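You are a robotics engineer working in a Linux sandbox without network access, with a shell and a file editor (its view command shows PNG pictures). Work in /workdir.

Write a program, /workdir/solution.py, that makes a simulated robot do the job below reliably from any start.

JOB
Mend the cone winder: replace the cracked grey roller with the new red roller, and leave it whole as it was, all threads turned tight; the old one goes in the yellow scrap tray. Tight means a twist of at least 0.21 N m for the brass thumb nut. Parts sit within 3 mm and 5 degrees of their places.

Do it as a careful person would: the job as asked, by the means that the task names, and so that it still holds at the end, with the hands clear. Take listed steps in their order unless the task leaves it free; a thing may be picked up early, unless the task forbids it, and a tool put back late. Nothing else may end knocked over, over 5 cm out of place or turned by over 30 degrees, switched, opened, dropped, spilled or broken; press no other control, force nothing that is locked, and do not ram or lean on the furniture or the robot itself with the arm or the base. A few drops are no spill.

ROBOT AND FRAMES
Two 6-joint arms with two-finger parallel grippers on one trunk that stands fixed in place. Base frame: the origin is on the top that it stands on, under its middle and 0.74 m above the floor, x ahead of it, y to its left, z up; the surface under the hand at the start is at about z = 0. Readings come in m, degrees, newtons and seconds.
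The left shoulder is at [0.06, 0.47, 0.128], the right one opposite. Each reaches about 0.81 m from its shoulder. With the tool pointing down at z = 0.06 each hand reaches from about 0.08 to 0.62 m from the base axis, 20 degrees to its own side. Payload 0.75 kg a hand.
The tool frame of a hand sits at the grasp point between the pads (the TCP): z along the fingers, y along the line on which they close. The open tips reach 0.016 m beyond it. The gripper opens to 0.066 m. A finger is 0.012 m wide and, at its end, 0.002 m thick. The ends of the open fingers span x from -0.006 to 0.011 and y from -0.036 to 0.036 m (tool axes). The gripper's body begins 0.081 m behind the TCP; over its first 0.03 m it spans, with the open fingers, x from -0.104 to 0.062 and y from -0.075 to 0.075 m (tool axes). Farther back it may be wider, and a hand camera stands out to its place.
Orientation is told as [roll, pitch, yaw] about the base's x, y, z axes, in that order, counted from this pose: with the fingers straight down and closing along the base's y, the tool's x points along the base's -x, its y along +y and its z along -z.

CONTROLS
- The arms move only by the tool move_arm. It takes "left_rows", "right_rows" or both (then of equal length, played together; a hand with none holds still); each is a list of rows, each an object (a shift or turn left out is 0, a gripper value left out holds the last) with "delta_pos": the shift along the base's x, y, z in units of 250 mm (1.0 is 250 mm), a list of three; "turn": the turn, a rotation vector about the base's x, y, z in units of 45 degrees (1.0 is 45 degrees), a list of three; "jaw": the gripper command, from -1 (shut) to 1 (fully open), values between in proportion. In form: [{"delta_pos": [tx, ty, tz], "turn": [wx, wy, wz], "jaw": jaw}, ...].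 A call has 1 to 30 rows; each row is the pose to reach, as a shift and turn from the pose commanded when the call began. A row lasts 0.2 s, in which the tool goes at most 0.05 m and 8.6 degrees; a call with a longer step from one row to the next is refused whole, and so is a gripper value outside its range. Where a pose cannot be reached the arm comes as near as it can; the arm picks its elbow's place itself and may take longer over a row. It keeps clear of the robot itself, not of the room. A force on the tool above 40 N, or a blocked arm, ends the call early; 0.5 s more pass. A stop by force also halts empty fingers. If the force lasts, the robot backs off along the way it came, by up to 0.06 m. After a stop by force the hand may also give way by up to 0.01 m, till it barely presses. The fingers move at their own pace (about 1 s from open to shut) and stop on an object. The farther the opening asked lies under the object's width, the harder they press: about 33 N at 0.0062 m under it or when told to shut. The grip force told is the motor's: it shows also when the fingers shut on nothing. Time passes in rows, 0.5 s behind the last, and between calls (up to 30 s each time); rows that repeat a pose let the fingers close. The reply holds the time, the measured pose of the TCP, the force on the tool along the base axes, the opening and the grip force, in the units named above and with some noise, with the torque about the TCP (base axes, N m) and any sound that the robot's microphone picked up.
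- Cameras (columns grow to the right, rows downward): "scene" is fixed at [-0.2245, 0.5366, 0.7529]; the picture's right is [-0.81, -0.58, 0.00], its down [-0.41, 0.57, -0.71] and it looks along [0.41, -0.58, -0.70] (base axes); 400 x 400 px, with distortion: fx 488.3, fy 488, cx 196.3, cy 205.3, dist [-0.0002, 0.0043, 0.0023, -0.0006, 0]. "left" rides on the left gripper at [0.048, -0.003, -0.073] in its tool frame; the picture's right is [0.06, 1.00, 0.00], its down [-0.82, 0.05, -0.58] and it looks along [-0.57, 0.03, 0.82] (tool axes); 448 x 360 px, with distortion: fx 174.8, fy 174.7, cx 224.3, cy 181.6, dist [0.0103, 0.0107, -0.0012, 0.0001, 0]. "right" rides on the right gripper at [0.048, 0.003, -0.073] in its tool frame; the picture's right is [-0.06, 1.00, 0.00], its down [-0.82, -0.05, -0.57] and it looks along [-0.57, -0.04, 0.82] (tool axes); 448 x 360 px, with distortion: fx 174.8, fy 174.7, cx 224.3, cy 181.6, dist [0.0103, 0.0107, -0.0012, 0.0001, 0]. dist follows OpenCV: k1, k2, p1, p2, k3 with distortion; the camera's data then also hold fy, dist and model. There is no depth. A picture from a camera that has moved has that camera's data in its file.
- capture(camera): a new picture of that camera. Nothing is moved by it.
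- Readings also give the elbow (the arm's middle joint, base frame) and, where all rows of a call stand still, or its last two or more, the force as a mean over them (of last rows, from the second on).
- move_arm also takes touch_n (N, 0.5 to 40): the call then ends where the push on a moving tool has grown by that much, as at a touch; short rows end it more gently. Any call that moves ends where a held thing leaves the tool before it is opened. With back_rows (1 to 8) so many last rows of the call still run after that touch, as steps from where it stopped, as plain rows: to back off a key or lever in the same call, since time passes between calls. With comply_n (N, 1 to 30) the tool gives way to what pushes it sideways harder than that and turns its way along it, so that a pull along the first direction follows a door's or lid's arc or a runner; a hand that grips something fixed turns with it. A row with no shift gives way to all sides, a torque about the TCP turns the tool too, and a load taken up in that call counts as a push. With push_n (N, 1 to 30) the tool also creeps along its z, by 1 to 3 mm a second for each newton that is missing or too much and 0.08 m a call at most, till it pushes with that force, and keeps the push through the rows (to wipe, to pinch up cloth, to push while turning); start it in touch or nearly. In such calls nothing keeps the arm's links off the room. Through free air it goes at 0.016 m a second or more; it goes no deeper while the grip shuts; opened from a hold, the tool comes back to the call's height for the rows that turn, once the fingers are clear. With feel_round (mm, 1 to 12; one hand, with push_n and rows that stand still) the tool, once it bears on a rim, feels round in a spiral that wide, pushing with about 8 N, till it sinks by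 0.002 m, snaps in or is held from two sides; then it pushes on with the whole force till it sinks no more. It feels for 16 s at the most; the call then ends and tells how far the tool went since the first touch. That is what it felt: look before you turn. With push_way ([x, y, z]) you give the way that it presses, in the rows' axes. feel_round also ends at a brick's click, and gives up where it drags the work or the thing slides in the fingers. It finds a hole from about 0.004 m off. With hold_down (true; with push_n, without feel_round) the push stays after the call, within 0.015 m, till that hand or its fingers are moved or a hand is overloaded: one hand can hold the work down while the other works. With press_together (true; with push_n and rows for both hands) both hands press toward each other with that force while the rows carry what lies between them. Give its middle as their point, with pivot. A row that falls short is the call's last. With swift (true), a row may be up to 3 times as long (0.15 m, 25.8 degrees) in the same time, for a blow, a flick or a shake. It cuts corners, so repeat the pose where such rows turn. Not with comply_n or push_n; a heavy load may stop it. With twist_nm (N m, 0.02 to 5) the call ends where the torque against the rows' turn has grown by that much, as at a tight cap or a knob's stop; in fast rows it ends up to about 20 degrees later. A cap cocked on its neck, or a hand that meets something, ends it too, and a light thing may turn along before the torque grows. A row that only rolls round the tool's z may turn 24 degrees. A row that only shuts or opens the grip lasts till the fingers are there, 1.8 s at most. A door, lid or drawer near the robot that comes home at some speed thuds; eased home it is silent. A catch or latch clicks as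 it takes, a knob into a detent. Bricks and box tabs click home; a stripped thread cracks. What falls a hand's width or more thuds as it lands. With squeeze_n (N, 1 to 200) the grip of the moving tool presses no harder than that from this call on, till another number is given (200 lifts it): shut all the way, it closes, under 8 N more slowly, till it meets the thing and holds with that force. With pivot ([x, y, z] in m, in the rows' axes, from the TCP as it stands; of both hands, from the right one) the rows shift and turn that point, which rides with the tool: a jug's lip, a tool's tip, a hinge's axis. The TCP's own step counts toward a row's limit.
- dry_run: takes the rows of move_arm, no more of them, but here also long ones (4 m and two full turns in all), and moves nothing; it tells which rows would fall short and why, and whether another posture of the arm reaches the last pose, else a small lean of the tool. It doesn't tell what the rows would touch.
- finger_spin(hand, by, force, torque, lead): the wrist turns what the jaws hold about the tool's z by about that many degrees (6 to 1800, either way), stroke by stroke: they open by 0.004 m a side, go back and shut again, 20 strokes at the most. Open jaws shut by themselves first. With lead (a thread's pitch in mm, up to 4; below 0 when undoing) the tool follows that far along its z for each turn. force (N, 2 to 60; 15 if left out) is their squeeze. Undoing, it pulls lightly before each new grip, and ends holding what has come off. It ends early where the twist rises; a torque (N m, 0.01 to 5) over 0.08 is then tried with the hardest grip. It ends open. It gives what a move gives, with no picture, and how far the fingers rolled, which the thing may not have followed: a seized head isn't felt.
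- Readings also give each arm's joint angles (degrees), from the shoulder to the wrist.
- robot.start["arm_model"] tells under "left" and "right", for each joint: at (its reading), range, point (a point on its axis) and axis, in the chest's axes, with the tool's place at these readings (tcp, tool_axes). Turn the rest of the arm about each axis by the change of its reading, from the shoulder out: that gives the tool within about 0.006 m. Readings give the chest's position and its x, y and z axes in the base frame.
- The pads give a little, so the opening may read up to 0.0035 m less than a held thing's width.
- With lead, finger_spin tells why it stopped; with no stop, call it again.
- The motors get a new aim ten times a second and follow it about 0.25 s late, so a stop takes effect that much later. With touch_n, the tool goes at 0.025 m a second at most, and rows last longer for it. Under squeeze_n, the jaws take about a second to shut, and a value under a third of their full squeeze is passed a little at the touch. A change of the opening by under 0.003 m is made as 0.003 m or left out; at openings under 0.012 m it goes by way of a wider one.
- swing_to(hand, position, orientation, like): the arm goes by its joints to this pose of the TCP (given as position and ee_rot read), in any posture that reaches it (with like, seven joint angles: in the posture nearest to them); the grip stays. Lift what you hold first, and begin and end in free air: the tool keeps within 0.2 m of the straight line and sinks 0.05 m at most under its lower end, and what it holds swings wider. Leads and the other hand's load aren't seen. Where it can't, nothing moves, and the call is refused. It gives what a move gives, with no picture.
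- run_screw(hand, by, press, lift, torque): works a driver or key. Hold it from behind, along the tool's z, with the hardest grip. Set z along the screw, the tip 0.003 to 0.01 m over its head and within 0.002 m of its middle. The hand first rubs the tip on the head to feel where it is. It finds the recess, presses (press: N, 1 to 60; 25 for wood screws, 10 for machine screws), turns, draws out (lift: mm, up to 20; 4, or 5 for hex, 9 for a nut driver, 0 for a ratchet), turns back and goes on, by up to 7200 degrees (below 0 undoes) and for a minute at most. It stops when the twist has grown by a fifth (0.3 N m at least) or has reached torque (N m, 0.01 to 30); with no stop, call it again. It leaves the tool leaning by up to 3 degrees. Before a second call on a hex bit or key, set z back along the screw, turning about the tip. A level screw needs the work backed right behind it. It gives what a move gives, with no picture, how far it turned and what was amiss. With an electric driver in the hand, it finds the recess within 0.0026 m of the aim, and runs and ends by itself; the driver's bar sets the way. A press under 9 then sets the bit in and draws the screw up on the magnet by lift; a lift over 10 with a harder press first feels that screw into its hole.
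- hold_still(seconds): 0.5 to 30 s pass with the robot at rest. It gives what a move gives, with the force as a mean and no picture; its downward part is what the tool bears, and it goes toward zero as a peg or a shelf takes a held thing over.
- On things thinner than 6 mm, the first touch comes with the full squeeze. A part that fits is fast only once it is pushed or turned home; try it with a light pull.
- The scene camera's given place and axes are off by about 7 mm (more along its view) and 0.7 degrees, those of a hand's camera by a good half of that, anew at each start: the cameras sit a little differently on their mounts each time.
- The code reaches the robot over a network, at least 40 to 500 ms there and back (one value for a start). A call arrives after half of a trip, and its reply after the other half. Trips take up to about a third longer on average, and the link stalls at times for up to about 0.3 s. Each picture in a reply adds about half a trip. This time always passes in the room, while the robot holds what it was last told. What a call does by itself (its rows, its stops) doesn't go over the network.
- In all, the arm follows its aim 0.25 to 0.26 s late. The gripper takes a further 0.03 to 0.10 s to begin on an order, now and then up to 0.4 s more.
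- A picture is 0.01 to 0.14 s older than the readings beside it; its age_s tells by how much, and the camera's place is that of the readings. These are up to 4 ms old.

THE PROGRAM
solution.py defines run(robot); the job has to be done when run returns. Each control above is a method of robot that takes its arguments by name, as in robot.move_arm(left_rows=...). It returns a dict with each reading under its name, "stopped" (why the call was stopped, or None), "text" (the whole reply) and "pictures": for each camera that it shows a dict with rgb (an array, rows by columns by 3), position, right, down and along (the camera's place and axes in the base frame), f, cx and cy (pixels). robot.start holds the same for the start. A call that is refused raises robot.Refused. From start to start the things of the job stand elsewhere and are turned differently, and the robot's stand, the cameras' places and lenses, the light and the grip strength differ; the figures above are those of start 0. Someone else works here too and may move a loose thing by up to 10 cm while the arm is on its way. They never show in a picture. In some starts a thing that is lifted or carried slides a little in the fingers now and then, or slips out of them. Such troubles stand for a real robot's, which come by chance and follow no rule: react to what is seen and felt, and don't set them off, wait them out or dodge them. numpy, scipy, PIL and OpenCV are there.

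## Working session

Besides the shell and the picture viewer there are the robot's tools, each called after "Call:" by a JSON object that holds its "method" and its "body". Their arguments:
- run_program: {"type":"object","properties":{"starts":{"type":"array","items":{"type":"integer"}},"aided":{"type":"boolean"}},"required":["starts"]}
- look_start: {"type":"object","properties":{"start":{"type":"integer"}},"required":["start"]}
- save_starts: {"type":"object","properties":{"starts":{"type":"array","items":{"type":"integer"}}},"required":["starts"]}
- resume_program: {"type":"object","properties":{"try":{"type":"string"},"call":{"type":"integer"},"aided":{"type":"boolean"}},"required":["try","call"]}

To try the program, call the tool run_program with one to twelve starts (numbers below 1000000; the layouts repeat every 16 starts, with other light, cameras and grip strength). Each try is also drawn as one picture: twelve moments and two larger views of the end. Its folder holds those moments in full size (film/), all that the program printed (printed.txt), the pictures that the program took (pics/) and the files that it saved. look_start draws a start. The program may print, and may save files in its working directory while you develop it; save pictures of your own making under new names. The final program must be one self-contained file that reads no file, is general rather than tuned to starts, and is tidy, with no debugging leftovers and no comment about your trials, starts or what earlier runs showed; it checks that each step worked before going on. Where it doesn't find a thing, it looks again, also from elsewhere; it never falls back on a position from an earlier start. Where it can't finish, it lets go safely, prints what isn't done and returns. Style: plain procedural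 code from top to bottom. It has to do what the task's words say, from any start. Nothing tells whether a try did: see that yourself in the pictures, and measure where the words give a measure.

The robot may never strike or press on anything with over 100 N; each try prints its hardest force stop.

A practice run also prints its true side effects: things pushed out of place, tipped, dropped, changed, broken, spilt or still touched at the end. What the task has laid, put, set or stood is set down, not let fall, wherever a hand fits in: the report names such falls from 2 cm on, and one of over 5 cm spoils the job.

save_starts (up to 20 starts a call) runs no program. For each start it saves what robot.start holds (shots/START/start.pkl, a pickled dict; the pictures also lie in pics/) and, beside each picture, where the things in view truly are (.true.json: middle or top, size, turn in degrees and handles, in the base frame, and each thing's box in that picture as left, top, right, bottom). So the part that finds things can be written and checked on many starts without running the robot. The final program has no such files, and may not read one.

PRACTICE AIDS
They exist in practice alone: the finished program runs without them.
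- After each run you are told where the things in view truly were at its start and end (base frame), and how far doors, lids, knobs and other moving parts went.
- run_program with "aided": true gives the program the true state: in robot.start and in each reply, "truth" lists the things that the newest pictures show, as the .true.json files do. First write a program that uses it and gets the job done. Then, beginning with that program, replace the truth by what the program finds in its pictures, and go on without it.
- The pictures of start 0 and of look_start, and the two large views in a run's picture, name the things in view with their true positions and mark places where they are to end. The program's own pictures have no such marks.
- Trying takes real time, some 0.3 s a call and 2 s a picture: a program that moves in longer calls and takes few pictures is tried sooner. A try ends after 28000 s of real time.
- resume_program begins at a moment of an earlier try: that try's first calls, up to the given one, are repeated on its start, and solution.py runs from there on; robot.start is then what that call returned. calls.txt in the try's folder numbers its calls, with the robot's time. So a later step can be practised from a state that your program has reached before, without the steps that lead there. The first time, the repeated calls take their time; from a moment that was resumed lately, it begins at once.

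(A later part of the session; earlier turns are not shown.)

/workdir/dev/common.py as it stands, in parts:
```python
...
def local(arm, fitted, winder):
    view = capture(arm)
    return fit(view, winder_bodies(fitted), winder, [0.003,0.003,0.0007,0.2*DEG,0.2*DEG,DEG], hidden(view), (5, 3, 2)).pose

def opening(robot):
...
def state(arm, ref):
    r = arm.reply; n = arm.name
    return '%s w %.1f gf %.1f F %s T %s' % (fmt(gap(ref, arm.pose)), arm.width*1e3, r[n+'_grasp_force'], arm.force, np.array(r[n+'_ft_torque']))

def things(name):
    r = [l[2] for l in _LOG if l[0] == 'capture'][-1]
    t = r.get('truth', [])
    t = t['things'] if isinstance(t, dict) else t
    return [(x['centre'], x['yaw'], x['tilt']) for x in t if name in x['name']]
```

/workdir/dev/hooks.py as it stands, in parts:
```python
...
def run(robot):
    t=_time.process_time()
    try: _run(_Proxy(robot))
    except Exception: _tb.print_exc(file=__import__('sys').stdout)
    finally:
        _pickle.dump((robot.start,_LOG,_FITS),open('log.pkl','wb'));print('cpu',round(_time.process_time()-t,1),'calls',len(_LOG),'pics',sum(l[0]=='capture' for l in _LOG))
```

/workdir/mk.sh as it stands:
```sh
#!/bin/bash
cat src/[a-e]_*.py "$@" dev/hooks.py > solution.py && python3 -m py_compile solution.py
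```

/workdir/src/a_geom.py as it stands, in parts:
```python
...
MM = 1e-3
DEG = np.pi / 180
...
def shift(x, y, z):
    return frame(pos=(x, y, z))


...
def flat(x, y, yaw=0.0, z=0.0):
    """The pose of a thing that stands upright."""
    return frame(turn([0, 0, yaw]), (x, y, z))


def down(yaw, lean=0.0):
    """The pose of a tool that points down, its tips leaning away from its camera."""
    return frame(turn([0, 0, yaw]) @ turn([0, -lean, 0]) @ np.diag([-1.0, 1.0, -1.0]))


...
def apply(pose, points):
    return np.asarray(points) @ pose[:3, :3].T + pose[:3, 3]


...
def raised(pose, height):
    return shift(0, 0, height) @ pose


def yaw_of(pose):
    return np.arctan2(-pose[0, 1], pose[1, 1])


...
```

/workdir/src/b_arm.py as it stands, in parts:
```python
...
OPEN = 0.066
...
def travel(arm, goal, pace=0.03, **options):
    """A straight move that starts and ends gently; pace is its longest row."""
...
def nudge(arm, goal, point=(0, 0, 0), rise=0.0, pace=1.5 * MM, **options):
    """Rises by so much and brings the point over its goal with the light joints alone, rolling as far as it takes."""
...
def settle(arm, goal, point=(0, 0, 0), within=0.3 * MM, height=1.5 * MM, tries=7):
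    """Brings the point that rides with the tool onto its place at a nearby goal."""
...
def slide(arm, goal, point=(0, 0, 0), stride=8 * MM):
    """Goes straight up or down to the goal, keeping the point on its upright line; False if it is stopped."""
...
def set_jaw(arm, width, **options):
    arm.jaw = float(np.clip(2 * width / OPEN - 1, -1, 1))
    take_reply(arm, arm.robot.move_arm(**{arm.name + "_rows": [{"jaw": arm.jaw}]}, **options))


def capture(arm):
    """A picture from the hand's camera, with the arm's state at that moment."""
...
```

View /workdir/pics/m.png

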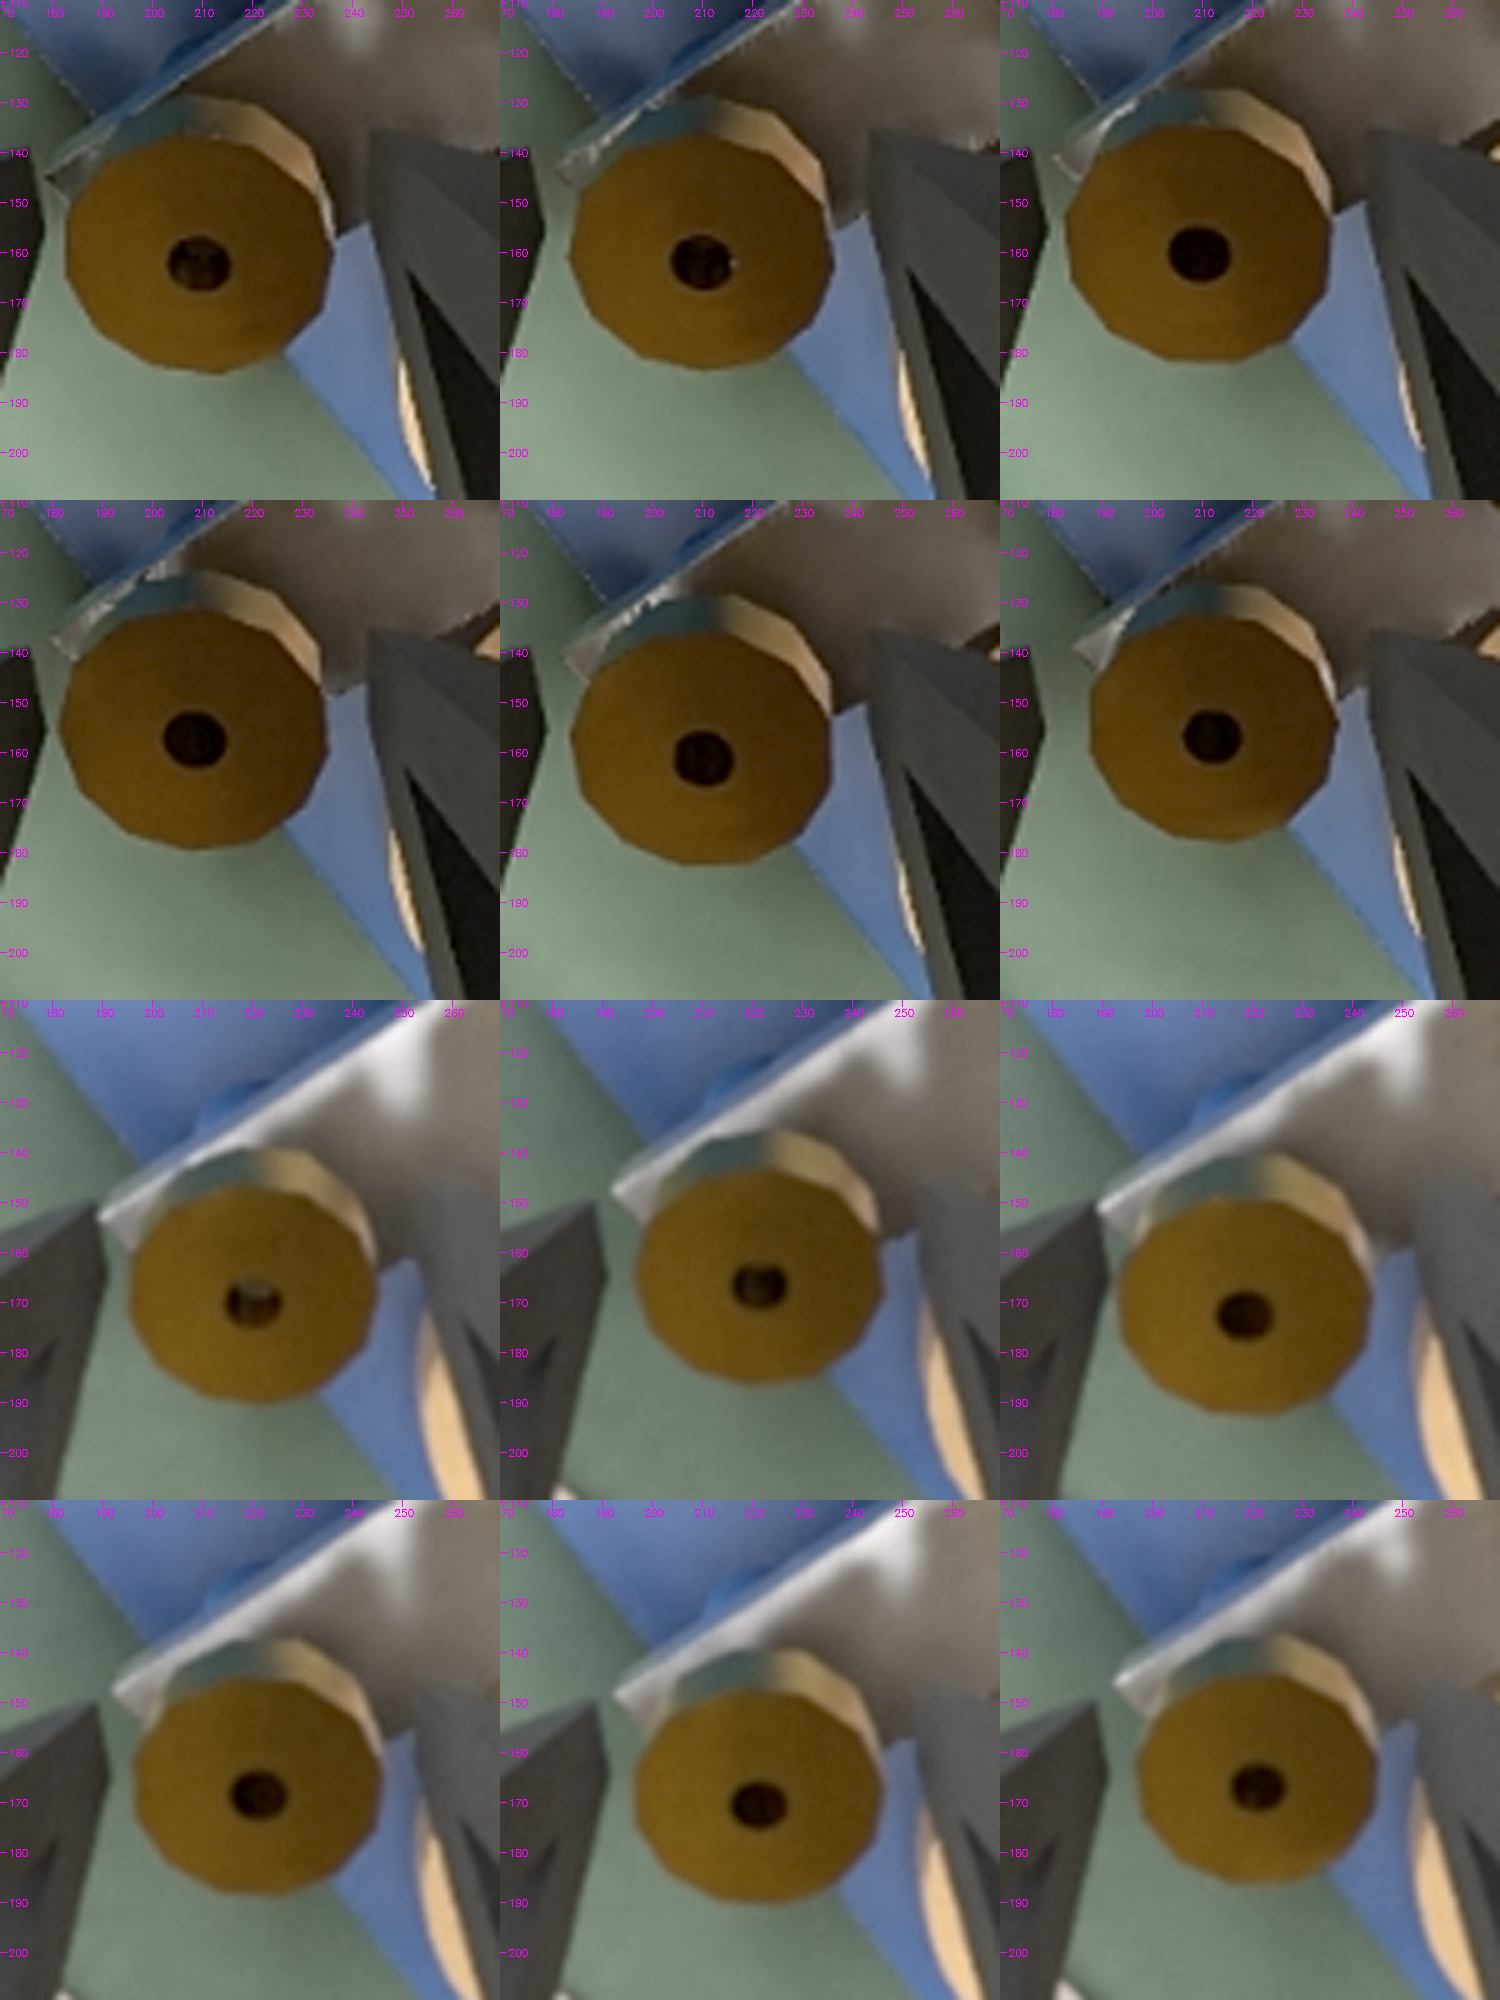

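```bash
cd /workdir && cat >> dev/common.py <<'E'

def level(pose, z=0.05):
    return flat(*apply(pose, [0, 0, z])[:2], yaw_of(pose), pose[2, 3])

def snap(arm, tag):
    v = capture(arm)
    _SNAPS.append((tag, v))
    return v
_SNAPS = []

def park(arm, x, y, z, yaw, tag, w=0.05, high=0.16):
    travel(arm, shift(x, y, high) @ down(yaw * DEG))
    goal = shift(x, y, z) @ down(yaw * DEG)
    travel(arm, raised(goal, 0.015)); snap(arm, tag + ' held low'); slide(arm, goal); print(tag, 'down', state(arm, goal))
    set_jaw(arm, w); snap(arm, tag + ' placed')
    slide(arm, raised(goal, 0.03), stride=0.015); snap(arm, tag + ' table')
    arm.jaw = 1
    for dx, dy, dz, dyaw, lean in [(0, 0, 0.05, 45, 0), (-0.03, 0, 0.05, 0, 25), (0.0, 0, 0.08, -40, -10)]:
        travel(arm, shift(x + dx, y + dy, z + dz) @ down((yaw + dyaw) * DEG, lean * DEG)); snap(arm, tag + ' table')
    print(tag, things(tag.split()[-1]))
    travel(arm, shift(x, y, high) @ down(yaw * DEG))

def unscrew(arm, winder, fitted, y, name):
    arm.jaw = 2 * 0.040 / OPEN - 1
    travel(arm, winder @ shift(0, y, 0.135) @ down(90 * DEG))
    travel(arm, winder @ shift(0, y, 0.095) @ down(90 * DEG))
    winder = level(local(arm, fitted, winder))
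    def at(yaw, k): return winder @ shift(0, y, 0.069 + k * MM / 3) @ down(yaw * DEG)
    P = (0, 0, 0.013)
    slide(arm, at(90, 0), P)
    for k in range(20):
        nudge(arm, at(30, k), P)
        settle(arm, at(30, k), P, 0.8 * MM, 2 * MM, 4)
        set_jaw(arm, 0, squeeze_n=200 if k == 0 else 15)
        nudge(arm, at(150 if k < 19 else 90, k), P)
        if k < 19: set_jaw(arm, 0.036)
    snap(arm, name + ' held on')
    slide(arm, at(90, 70), P); print('lifted', state(arm, at(90, 70)))
    snap(arm, name + ' held above'); fitted.discard(name)
    travel(arm, winder @ shift(0, y, 0.14) @ down(90 * DEG)); snap(arm, name + ' held above')
    return winder
E
sed -i 's/_pickle.dump((robot.start,_LOG,_FITS)/_pickle.dump((robot.start,_LOG,_FITS,globals().get("_SNAPS"))/' dev/hooks.py
cat > dev/x6.py <<'E'

def run(robot):
    global _VERBOSE
    _VERBOSE = False
    left, arm, winder, fitted = opening(robot)
    unscrew(arm, winder, fitted, 0.047, 'far nut'); park(arm, 0.30, -0.39, 0.021, 0, 'far nut')
    winder = unscrew(arm, winder, fitted, -0.047, 'near nut'); park(arm, 0.42, -0.56, 0.021, 0, 'near nut')
    def tour(places):
        arm.jaw = 1
        for x, y, z, yaw in places:
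            travel(arm, winder @ shift(x, y, max(z, 0.13)) @ down(yaw * DEG))
            travel(arm, winder @ shift(x, y, z) @ down(yaw * DEG)); local(arm, fitted, winder)
            travel(arm, winder @ shift(x, y, max(z, 0.13)) @ down(yaw * DEG))
    tour([(0.03, 0, 0.12, 180), (0, 0.047, 0.08, 135), (0, 0.047, 0.08, 90), (0, -0.047, 0.08, 135), (0, -0.047, 0.08, 90)])
    arm.jaw = 2 * 0.045 / OPEN - 1
    travel(arm, winder @ shift(0, 0, 0.13) @ down(90 * DEG))
    travel(arm, winder @ shift(0, 0, 0.085) @ down(90 * DEG))
    winder = level(local(arm, fitted, winder))
    goal = winder @ shift(0, 0, 0.057) @ down(90 * DEG); P = (0, 0, 0.013)
    slide(arm, goal, P); settle(arm, goal, P); local(arm, fitted, winder)
    set_jaw(arm, 0, squeeze_n=25); print('bar', state(arm, goal)); snap(arm, 'bar held on')
    slide(arm, raised(goal, 0.03), P, 0.005); print('bar', state(arm, goal)); snap(arm, 'bar held above')
    slide(arm, raised(goal, 0.07), P); print('bar', state(arm, goal)); snap(arm, 'bar held above')
    travel(arm, raised(goal, 0.10)); fitted.discard('bar')
    park(arm, 0.25, -0.60, 0.018, 0, 'bar')
    tour([(0.03, 0, 0.12, 180), (0.0, 0, 0.08, 180), (0.0, 0, 0.08, 135), (0, 0, 0.08, 90)])
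    arm.jaw = 2 * 0.032 / OPEN - 1
    travel(arm, winder @ shift(0, 0, 0.13) @ down(180 * DEG))
    travel(arm, winder @ shift(0, 0, 0.09) @ down(180 * DEG))
    winder = level(local(arm, fitted, winder))
    goal = winder @ shift(0, 0, 0.064) @ down(180 * DEG); P = (0, 0, 0.03)
    slide(arm, goal, P); settle(arm, goal, P)
    set_jaw(arm, 0, squeeze_n=25); print('roller', state(arm, goal)); snap(arm, 'roller held on')
    slide(arm, raised(goal, 0.045), P); print('roller', state(arm, goal)); snap(arm, 'roller held above')
    slide(arm, raised(goal, 0.09), P); print('roller', state(arm, goal)); snap(arm, 'roller held above')
    fitted.discard('roller')
    park(arm, 0.41, -0.42, 0.046, 0, 'grey roller', high=0.18)
    tour([(0.03, 0, 0.12, 180), (0.0, 0, 0.08, 180), (0.0, 0, 0.08, 135), (0, 0, 0.08, 90)])
    travel(arm, shift(0.2, -0.25, 0.2) @ down(45 * DEG)); snap(arm, 'red')
    x, y, _ = things('red')[0][0]
    for dz, yaw, lean in [(0.12, 45, 0), (0.08, 45, 0), (0.08, 90, 0), (0.06, 70, 0)]:
        travel(arm, shift(x + 0.01, y, dz) @ down(yaw * DEG, lean * DEG)); snap(arm, 'red')
    travel(arm, raised(arm.pose, 0.06))
E
./mk.sh dev/common.py dev/x6.py
```

```text
(no output)
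```

Call:
{"method": "run_program", "body": {"starts": [8,0,13], "aided": true}}

```text
start 8: the program ran to its end; ended at 1337 s after 570 calls; force stops 9, the hardest at 62 N; side effects: none; picture: runs/013_start8/film.png
truly, at the start (base frame, m): blue winder base middle [0.166, 0.008, 0.052], turned -92.0 degrees; crank wheel middle [0.168, 0.053, 0.043], turned -92.0 degrees; new red roller middle [0.114, -0.26, 0.03], turned -107.0 degrees; bridge bar middle [0.165, -0.02, 0.044], turned -92.0 degrees; cream winding core middle [0.165, -0.02, 0.099], turned -92.0 degrees; brass thumb nut middle [0.118, -0.018, 0.055], turned -92.0 degrees; brass thumb nut middle [0.212, -0.022, 0.055], turned -92.0 degrees; cracked grey roller middle [0.165, -0.02, 0.042], turned -92.0 degrees; scrap top [0.195, 0.311, 0.004], turned -78.0 degrees; cone winder leaflet middle [0.418, -0.001, 0.133], turned -92.0 degrees; yellow scrap tray middle [0.195, 0.311, 0.013], turned -78.0 degrees; spares board middle [0.114, -0.26, 0.003], turned -107.0 degrees
truly, at the end (base frame, m): blue winder base middle [0.132, -0.051, 0.052], turned -140.0 degrees; crank wheel middle [0.167, -0.023, 0.043], turned -128.0 degrees; new red roller middle [0.114, -0.26, 0.03], turned -107.0 degrees; bridge bar middle [0.11, -0.069, 0.044], turned -140.0 degrees; brass thumb nut middle [0.081, -0.033, 0.057], turned 84.0 degrees; brass thumb nut middle [0.141, -0.105, 0.058], turned 47.0 degrees; cracked grey roller middle [0.111, -0.068, 0.042], turned -125.0 degrees; scrap top [0.195, 0.311, 0.004], turned -78.0 degrees; spares board middle [0.114, -0.26, 0.003], turned -107.0 degrees; yellow scrap tray middle [0.195, 0.311, 0.013], turned -78.0 degrees; blue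 towel middle [0.29, 0.566, 0.026], its own corners [[0.234, 0.48, 0.009], [0.267, 0.535, 0.001], [0.325, 0.65, 0.001], [0.23, 0.53, 0.014]], 16% lying open; cone winder leaflet middle [0.418, -0.001, 0.133], turned -92.0 degrees
e_arm t=1261.3] stopped= None stops so far: 25, the hardest at 62 N
   [529 move_arm t=1263.1] stopped= None stops so far: 25, the hardest at 62 N
   [530 move_arm t=1264.8] stopped= None stops so far: 25, the hardest at 62 N
grey roller down [-0.4 -0.9 -2.6] [-0.19  0.58 -0.13] w 0.0 gf 11.1 F [-0.8 -0.6  4.5] T [ 0.07  0.27 -0.03]
   [531 move_arm t=1266.2] stopped= None stops so far: 25, the hardest at 62 N
   [533 move_arm t=1270.2] stopped= None stops so far: 25, the hardest at 62 N
   [534 move_arm t=1272.8] stopped= None stops so far: 25, the hardest at 62 N
   [535 move_arm t=1275.4] stopped= None stops so far: 25, the hardest at 62 N
   [537 move_arm t=1279.2] stopped= None stops so far: 25, the hardest at 62 N
   [539 move_arm t=1283.2] stopped= None stops so far: 25, the hardest at 62 N
   [541 move_arm t=1287.5] stopped= None stops so far: 25, the hardest at 62 N
grey roller [([0.114, -0.26, 0.03], -107.0, 0), ([0.111, -0.068, 0.042], -125.0, 0)]
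   [543 move_arm t=1291.1] stopped= None stops so far: 25, the hardest at 62 N
   [544 move_arm t=1296.9] stopped= None stops so far: 25, the hardest at 62 N
   [545 move_arm t=1298.3] stopped= None stops so far: 25, the hardest at 62 N
   [547 move_arm t=1300.0] stopped= None stops so far: 25, the hardest at 62 N
   [548 move_arm t=1301.6] stopped= None stops so far: 25, the hardest at 62 N
   [549 move_arm t=1303.4] stopped= None stops so far: 25, the hardest at 62 N
   [551 move_arm t=1305.5] stopped= None stops so far: 25, the hardest at 62 N
   [552 move_arm t=1309.1] stopped= None stops so far: 25, the hardest at 62 N
   [553 move_arm t=1311.0] stopped= None stops so far: 25, the hardest at 62 N
   [555 move_arm t=1313.0] stopped= None stops so far: 25, the hardest at 62 N
   [556 move_arm t=1316.6] stopped= None stops so far: 25, the hardest at 62 N
   [557 move_arm t=1318.5] stopped= None stops so far: 25, the hardest at 62 N
   [559 move_arm t=1320.5] stopped= None stops so far: 25, the hardest at 62 N
   [560 move_arm t=1324.3] stopped= None stops so far: 25, the hardest at 62 N
   [562 move_arm t=1326.9] stopped= None stops so far: 25, the hardest at 62 N
   [564 move_arm t=1328.9] stopped= None stops so far: 25, the hardest at 62 N
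   [566 move_arm t=1332.7] stopped= None stops so far: 25, the hardest at 62 N
   [568 move_arm t=1335.2] stopped= None stops so far: 25, the hardest at 62 N
   [570 move_arm t=1337.2] stopped= None stops so far: 25, the hardest at 62 N
cpu 9.4 calls 570 pics 69

start 0: the program ran to its end; ended at 1152 s after 508 calls; force stops 4, the hardest at 48 N; side effects: cw worn is still touched; picture: runs/013_start0/film.png
truly, at the start (base frame, m): blue winder base middle [0.163, 0.037, 0.052], turned -79.0 degrees; crank wheel middle [0.155, 0.082, 0.043], turned -79.0 degrees; new red roller middle [0.213, -0.262, 0.03], turned -116.0 degrees; bridge bar middle [0.169, 0.01, 0.044], turned -79.0 degrees; cream winding core middle [0.169, 0.01, 0.099], turned -79.0 degrees; brass thumb nut middle [0.122, 0.002, 0.055], turned -79.0 degrees; brass thumb nut middle [0.215, 0.019, 0.055], turned -79.0 degrees; cracked grey roller middle [0.169, 0.01, 0.042], turned -79.0 degrees; scrap top [0.16, 0.291, 0.004], turned -92.0 degrees; cone winder leaflet middle [0.43, -0.08, 0.133], turned -85.0 degrees; spares board middle [0.213, -0.262, 0.003], turned -116.0 degrees; yellow scrap tray middle [0.16, 0.291, 0.013], turned -92.0 degrees
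truly, at the end (base frame, m): blue winder base middle [0.17, 0.012, 0.052], turned -81.0 degrees; crank wheel middle [0.163, 0.057, 0.043], turned -81.0 degrees; new red roller middle [0.213, -0.262, 0.03], turned -116.0 degrees; bridge bar middle [0.174, -0.015, 0.057], turned -83.0 degrees; cream winding core middle [0.333, -0.497, 0.043], turned -179.0 degrees; brass thumb nut middle [0.22, -0.008, 0.061], turned 165.0 degrees; cracked grey roller middle [0.174, -0.016, 0.058], turned -61.0 degrees; scrap top [0.16, 0.291, 0.004], turned -92.0 degrees; cone winder leaflet middle [0.43, -0.08, 0.133], turned -85.0 degrees; spares board middle [0.213, -0.262, 0.003], turned -116.0 degrees; yellow scrap tray middle [0.16, 0.291, 0.013], turned -92.0 degrees; blue towel middle [0.29, 0.566, 0.026], its own corners [[0.234, 0.48, 0.009], [0.267, 0.535, 0.001], [0.325, 0.65, 0.001], [0.23, 0.53, 0.014]], 16% lying open
e stop); the commanded pose is now the measured one
roller [ 0.4  2.5 74. ] [-4.39  1.13 -0.01] w 14.3 gf 24.7 F [  0.2   0.9 -20. ] T [-0.43  0.24 -0.01]
   [505 move_arm t=1149.4] stopped= stopped in row 4 (right hand): the force on the tool passed its limit at 40 N (the readings are from after the stop); the commanded pose is now the measured one stops so far: 3, the hardest at 48 N | stopped in row 4 (right hand): the force on the tool passed its limit at 40 N (the readings are from after the stop); the commanded pose is now the measured one
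   [506 move_arm t=1151.2] stopped= stopped in row 4 (right hand): the force on the tool passed its limit at 40 N (the readings are from after the stop); the commanded pose is now the measured one stops so far: 4, the hardest at 48 N | stopped in row 4 (right hand): the force on the tool passed its limit at 40 N (the readings are from after the stop); the commanded pose is now the measured one
REFUSED move_arm row 1 steps farther than a row can; nothing moved
Traceback (most recent call last):
  File "solution.py", line 863, in run
    try: _run(_Proxy(robot))
         ~~~~^^^^^^^^^^^^^^^
  File "solution.py", line 823, in run
    park(arm, 0.41, -0.42, 0.046, 0, 'grey roller', high=0.18)
    ~~~~^^^^^^^^^^^^^^^^^^^^^^^^^^^^^^^^^^^^^^^^^^^^^^^^^^^^^^
  File "solution.py", line 759, in park
    travel(arm, raised(goal, 0.015)); snap(arm, tag + ' held low'); slide(arm, goal); print(tag, 'down', state(arm, goal))
                                                                    ~~~~~^^^^^^^^^^^
  File "solution.py", line 292, in slide
    if not nudge(arm, goal, point, np.clip(step, -1.5 * stride, 1.5 * stride)):
           ~~~~~^^^^^^^^^^^^^^^^^^^^^^^^^^^^^^^^^^^^^^^^^^^^^^^^^^^^^^^^^^^^^^
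  File "solution.py", line 268, in nudge
    return send(arm, [arm.q + step * u for u in parts],
  File "solution.py", line 214, in send
    take_reply(arm, arm.robot.move_arm(**{arm.name + "_rows": rows}, **options))
                    ~~~~~~~~~~~~~~~~~~^^^^^^^^^^^^^^^^^^^^^^^^^^^^^^^^^^^^^^^^^
  File "solution.py", line 840, in g
    try: r=f(**k)
           ~^^^^^
Refused: row 1 steps farther than a row can; nothing moved
cpu 8.0 calls 508 pics 55

start 13: the program ran to its end; ended at 1028 s after 495 calls; force stops 0; side effects: none; picture: runs/013_start13/film.png
truly, at the start (base frame, m): blue winder base middle [0.184, -0.122, 0.052], turned -89.0 degrees; crank wheel middle [0.183, -0.077, 0.043], turned -89.0 degrees; new red roller middle [0.161, -0.335, 0.03], turned -55.0 degrees; bridge bar middle [0.184, -0.149, 0.044], turned -89.0 degrees; cream winding core middle [0.184, -0.149, 0.099], turned -89.0 degrees; brass thumb nut middle [0.137, -0.15, 0.055], turned -89.0 degrees; brass thumb nut middle [0.231, -0.148, 0.055], turned -89.0 degrees; cracked grey roller middle [0.184, -0.149, 0.042], turned -89.0 degrees; scrap top [0.104, 0.218, 0.004], turned -130.0 degrees; blue towel middle [0.29, 0.466, 0.026], its own corners [[0.234, 0.38, 0.009], [0.267, 0.435, 0.001], [0.325, 0.55, 0.001], [0.23, 0.43, 0.014]], 16% lying open; spares board middle [0.161, -0.335, 0.003], turned -55.0 degrees; cone winder leaflet middle [0.417, -0.056, 0.133], turned -94.0 degrees
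truly, at the end (base frame, m): blue winder base middle [0.184, -0.122, 0.052], turned -89.0 degrees; crank wheel middle [0.183, -0.077, 0.043], turned -89.0 degrees; new red roller middle [0.161, -0.335, 0.03], turned -55.0 degrees; cream winding core middle [0.335, -0.493, 0.043], turned -179.0 degrees; brass thumb nut middle [0.304, -0.383, 0.008], turned 36.0 degrees; cracked grey roller middle [0.412, -0.412, 0.024], turned -167.0 degrees; scrap top [0.104, 0.218, 0.004], turned -130.0 degrees; spares board middle [0.161, -0.335, 0.003], turned -55.0 degrees; blue towel middle [0.29, 0.466, 0.026], its own corners [[0.234, 0.38, 0.009], [0.267, 0.435, 0.001], [0.325, 0.55, 0.001], [0.23, 0.43, 0.014]], 16% lying open; yellow scrap tray middle [0.104, 0.218, 0.013], turned -130.0 degrees; cone winder leaflet middle [0.417, -0.056, 0.133], turned -94.0 degrees
fingers [-2.9  2.2 -1.7] [-0.09  0.36  0.07] cal [ 0.4  2.2 -1.9] [-0.    0.37  0.06] [-0.   -0.55  0.41 -3.02  0.68  0.75  0.    0.02  0.03  0.22  0.3   0.  ] [ 185.09 -155.02] -90.0877068737286 [9.64 0.98 0.9  1.05 1.44 1.04 1.43 0.64 1.05]
slid [ 0.3  0.6 -0.8] [ 0.04 -0.11 -0.11] w 56.1 gf 0.1 F [-0.2  1.7  6.9] T [-0.37  0.19 -0.03]
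1 [ 0.1 -0.3 -1.4] [-0.06 -0.01 -0.11] w 56.1 gf 0.0 F [0.  1.7 4. ] T [ 0.15 -0.03 -0.04]
up [ 0.2  0.6 50.2] [-0.13  0.06 -0.2 ] w 34.7 gf 17.9 F [-0.2  1.  -9.3] T [ 0.37 -0.15  0.03]
down [-0.8  0.4 -2.1] [ 0.03 -0.1   0.03] w 34.7 gf 18.4 F [-0.5  0.5  9.6] T [0.19 0.42 0.01]
lifted [1.1 1.5 1.4] [-0.61  0.16  0.03] w 26.9 gf 12.7 F [  0.1   1.4 -11.2] T [ 0.29 -0.26  0.01]
far nut down [-0.2  0.4  0.5] [-0.06 -0.42 -0.11] w 26.9 gf 12.6 F [-0.1  0.6 14. ] T [-0.15  0.45  0.05]
far nut [([0.137, -0.15, 0.055], -89.0, 0), ([0.304, -0.383, 0.008], 36.0, 0)]
lifted [-0.5  0.3 -0.1] [-0.62  0.37  0.18] w 26.2 gf 15.2 F [ 0.2  1.5 -9.3] T [ 0.35 -0.19  0.09]
near nut down [-0.2 -0.3 -0. ] [ 0.06  0.33 -0.19] w 26.2 gf 15.6 F [ 2.7 -1.6 11.1] T [ 0.15  0.44 -0.01]
near nut [([0.426, -0.553, 0.008], 60.0, 0), ([0.304, -0.383, 0.008], 36.0, 0)]
bar [ 1.  -0.5  0.4] [-0.06  0.04  0.14] w 25.2 gf 22.1 F [2.7 4.6 0.5] T [ 0.26  0.   -0.05]
bar [ 0.1  2.8 33.7] [-0.12  0.07  0.04] w 25.2 gf 21.7 F [  0.6   2.  -11. ] T [ 0.37 -0.21  0.03]
bar [ 0.3 -0.6 71.1] [ 0.   -0.24  0.31] w 25.2 gf 22.6 F [ 1.5  5.4 -1.7] T [ 0.1  -0.05 -0.03]
bar down [-0.8 -0.3 -1.3] [ 0.08  0.16 -0.04] w 25.2 gf 22.2 F [ 0.9 -2.6 11.1] T [0.34 0.45 0.1 ]
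bar [([0.255, -0.597, 0.004], -89.0, 0)]
roller [1.  0.2 1.8] [-0.36  0.18 -0.22] w 15.0 gf 22.0 F [3.4 7.9 0.9] T [-0.33  0.13  0.01]
roller [ 1.   0.9 46.3] [-0.54 -0.11 -0.03] w 15.0 gf 21.6 F [  3.1   3.3 -10.6] T [ 0.21 -0.12  0.04]
roller [-0.2  1.6 96.5] [ 0.29 -0.24  0.04] w 15.0 gf 22.1 F [ 0.  -0.5 -9.5] T [ 0.4  -0.03 -0.02]
grey roller down [-1.3 -0.4  1.2] [-0.09  0.32  0.05] w 15.0 gf 21.5 F [-1.7 -0.6 18.6] T [-0.04  0.52 -0.01]
grey roller [([0.161, -0.335, 0.03], -55.0, 0), ([0.412, -0.412, 0.024], -167.0, 0)]
cpu 8.0 calls 495 pics 69
```

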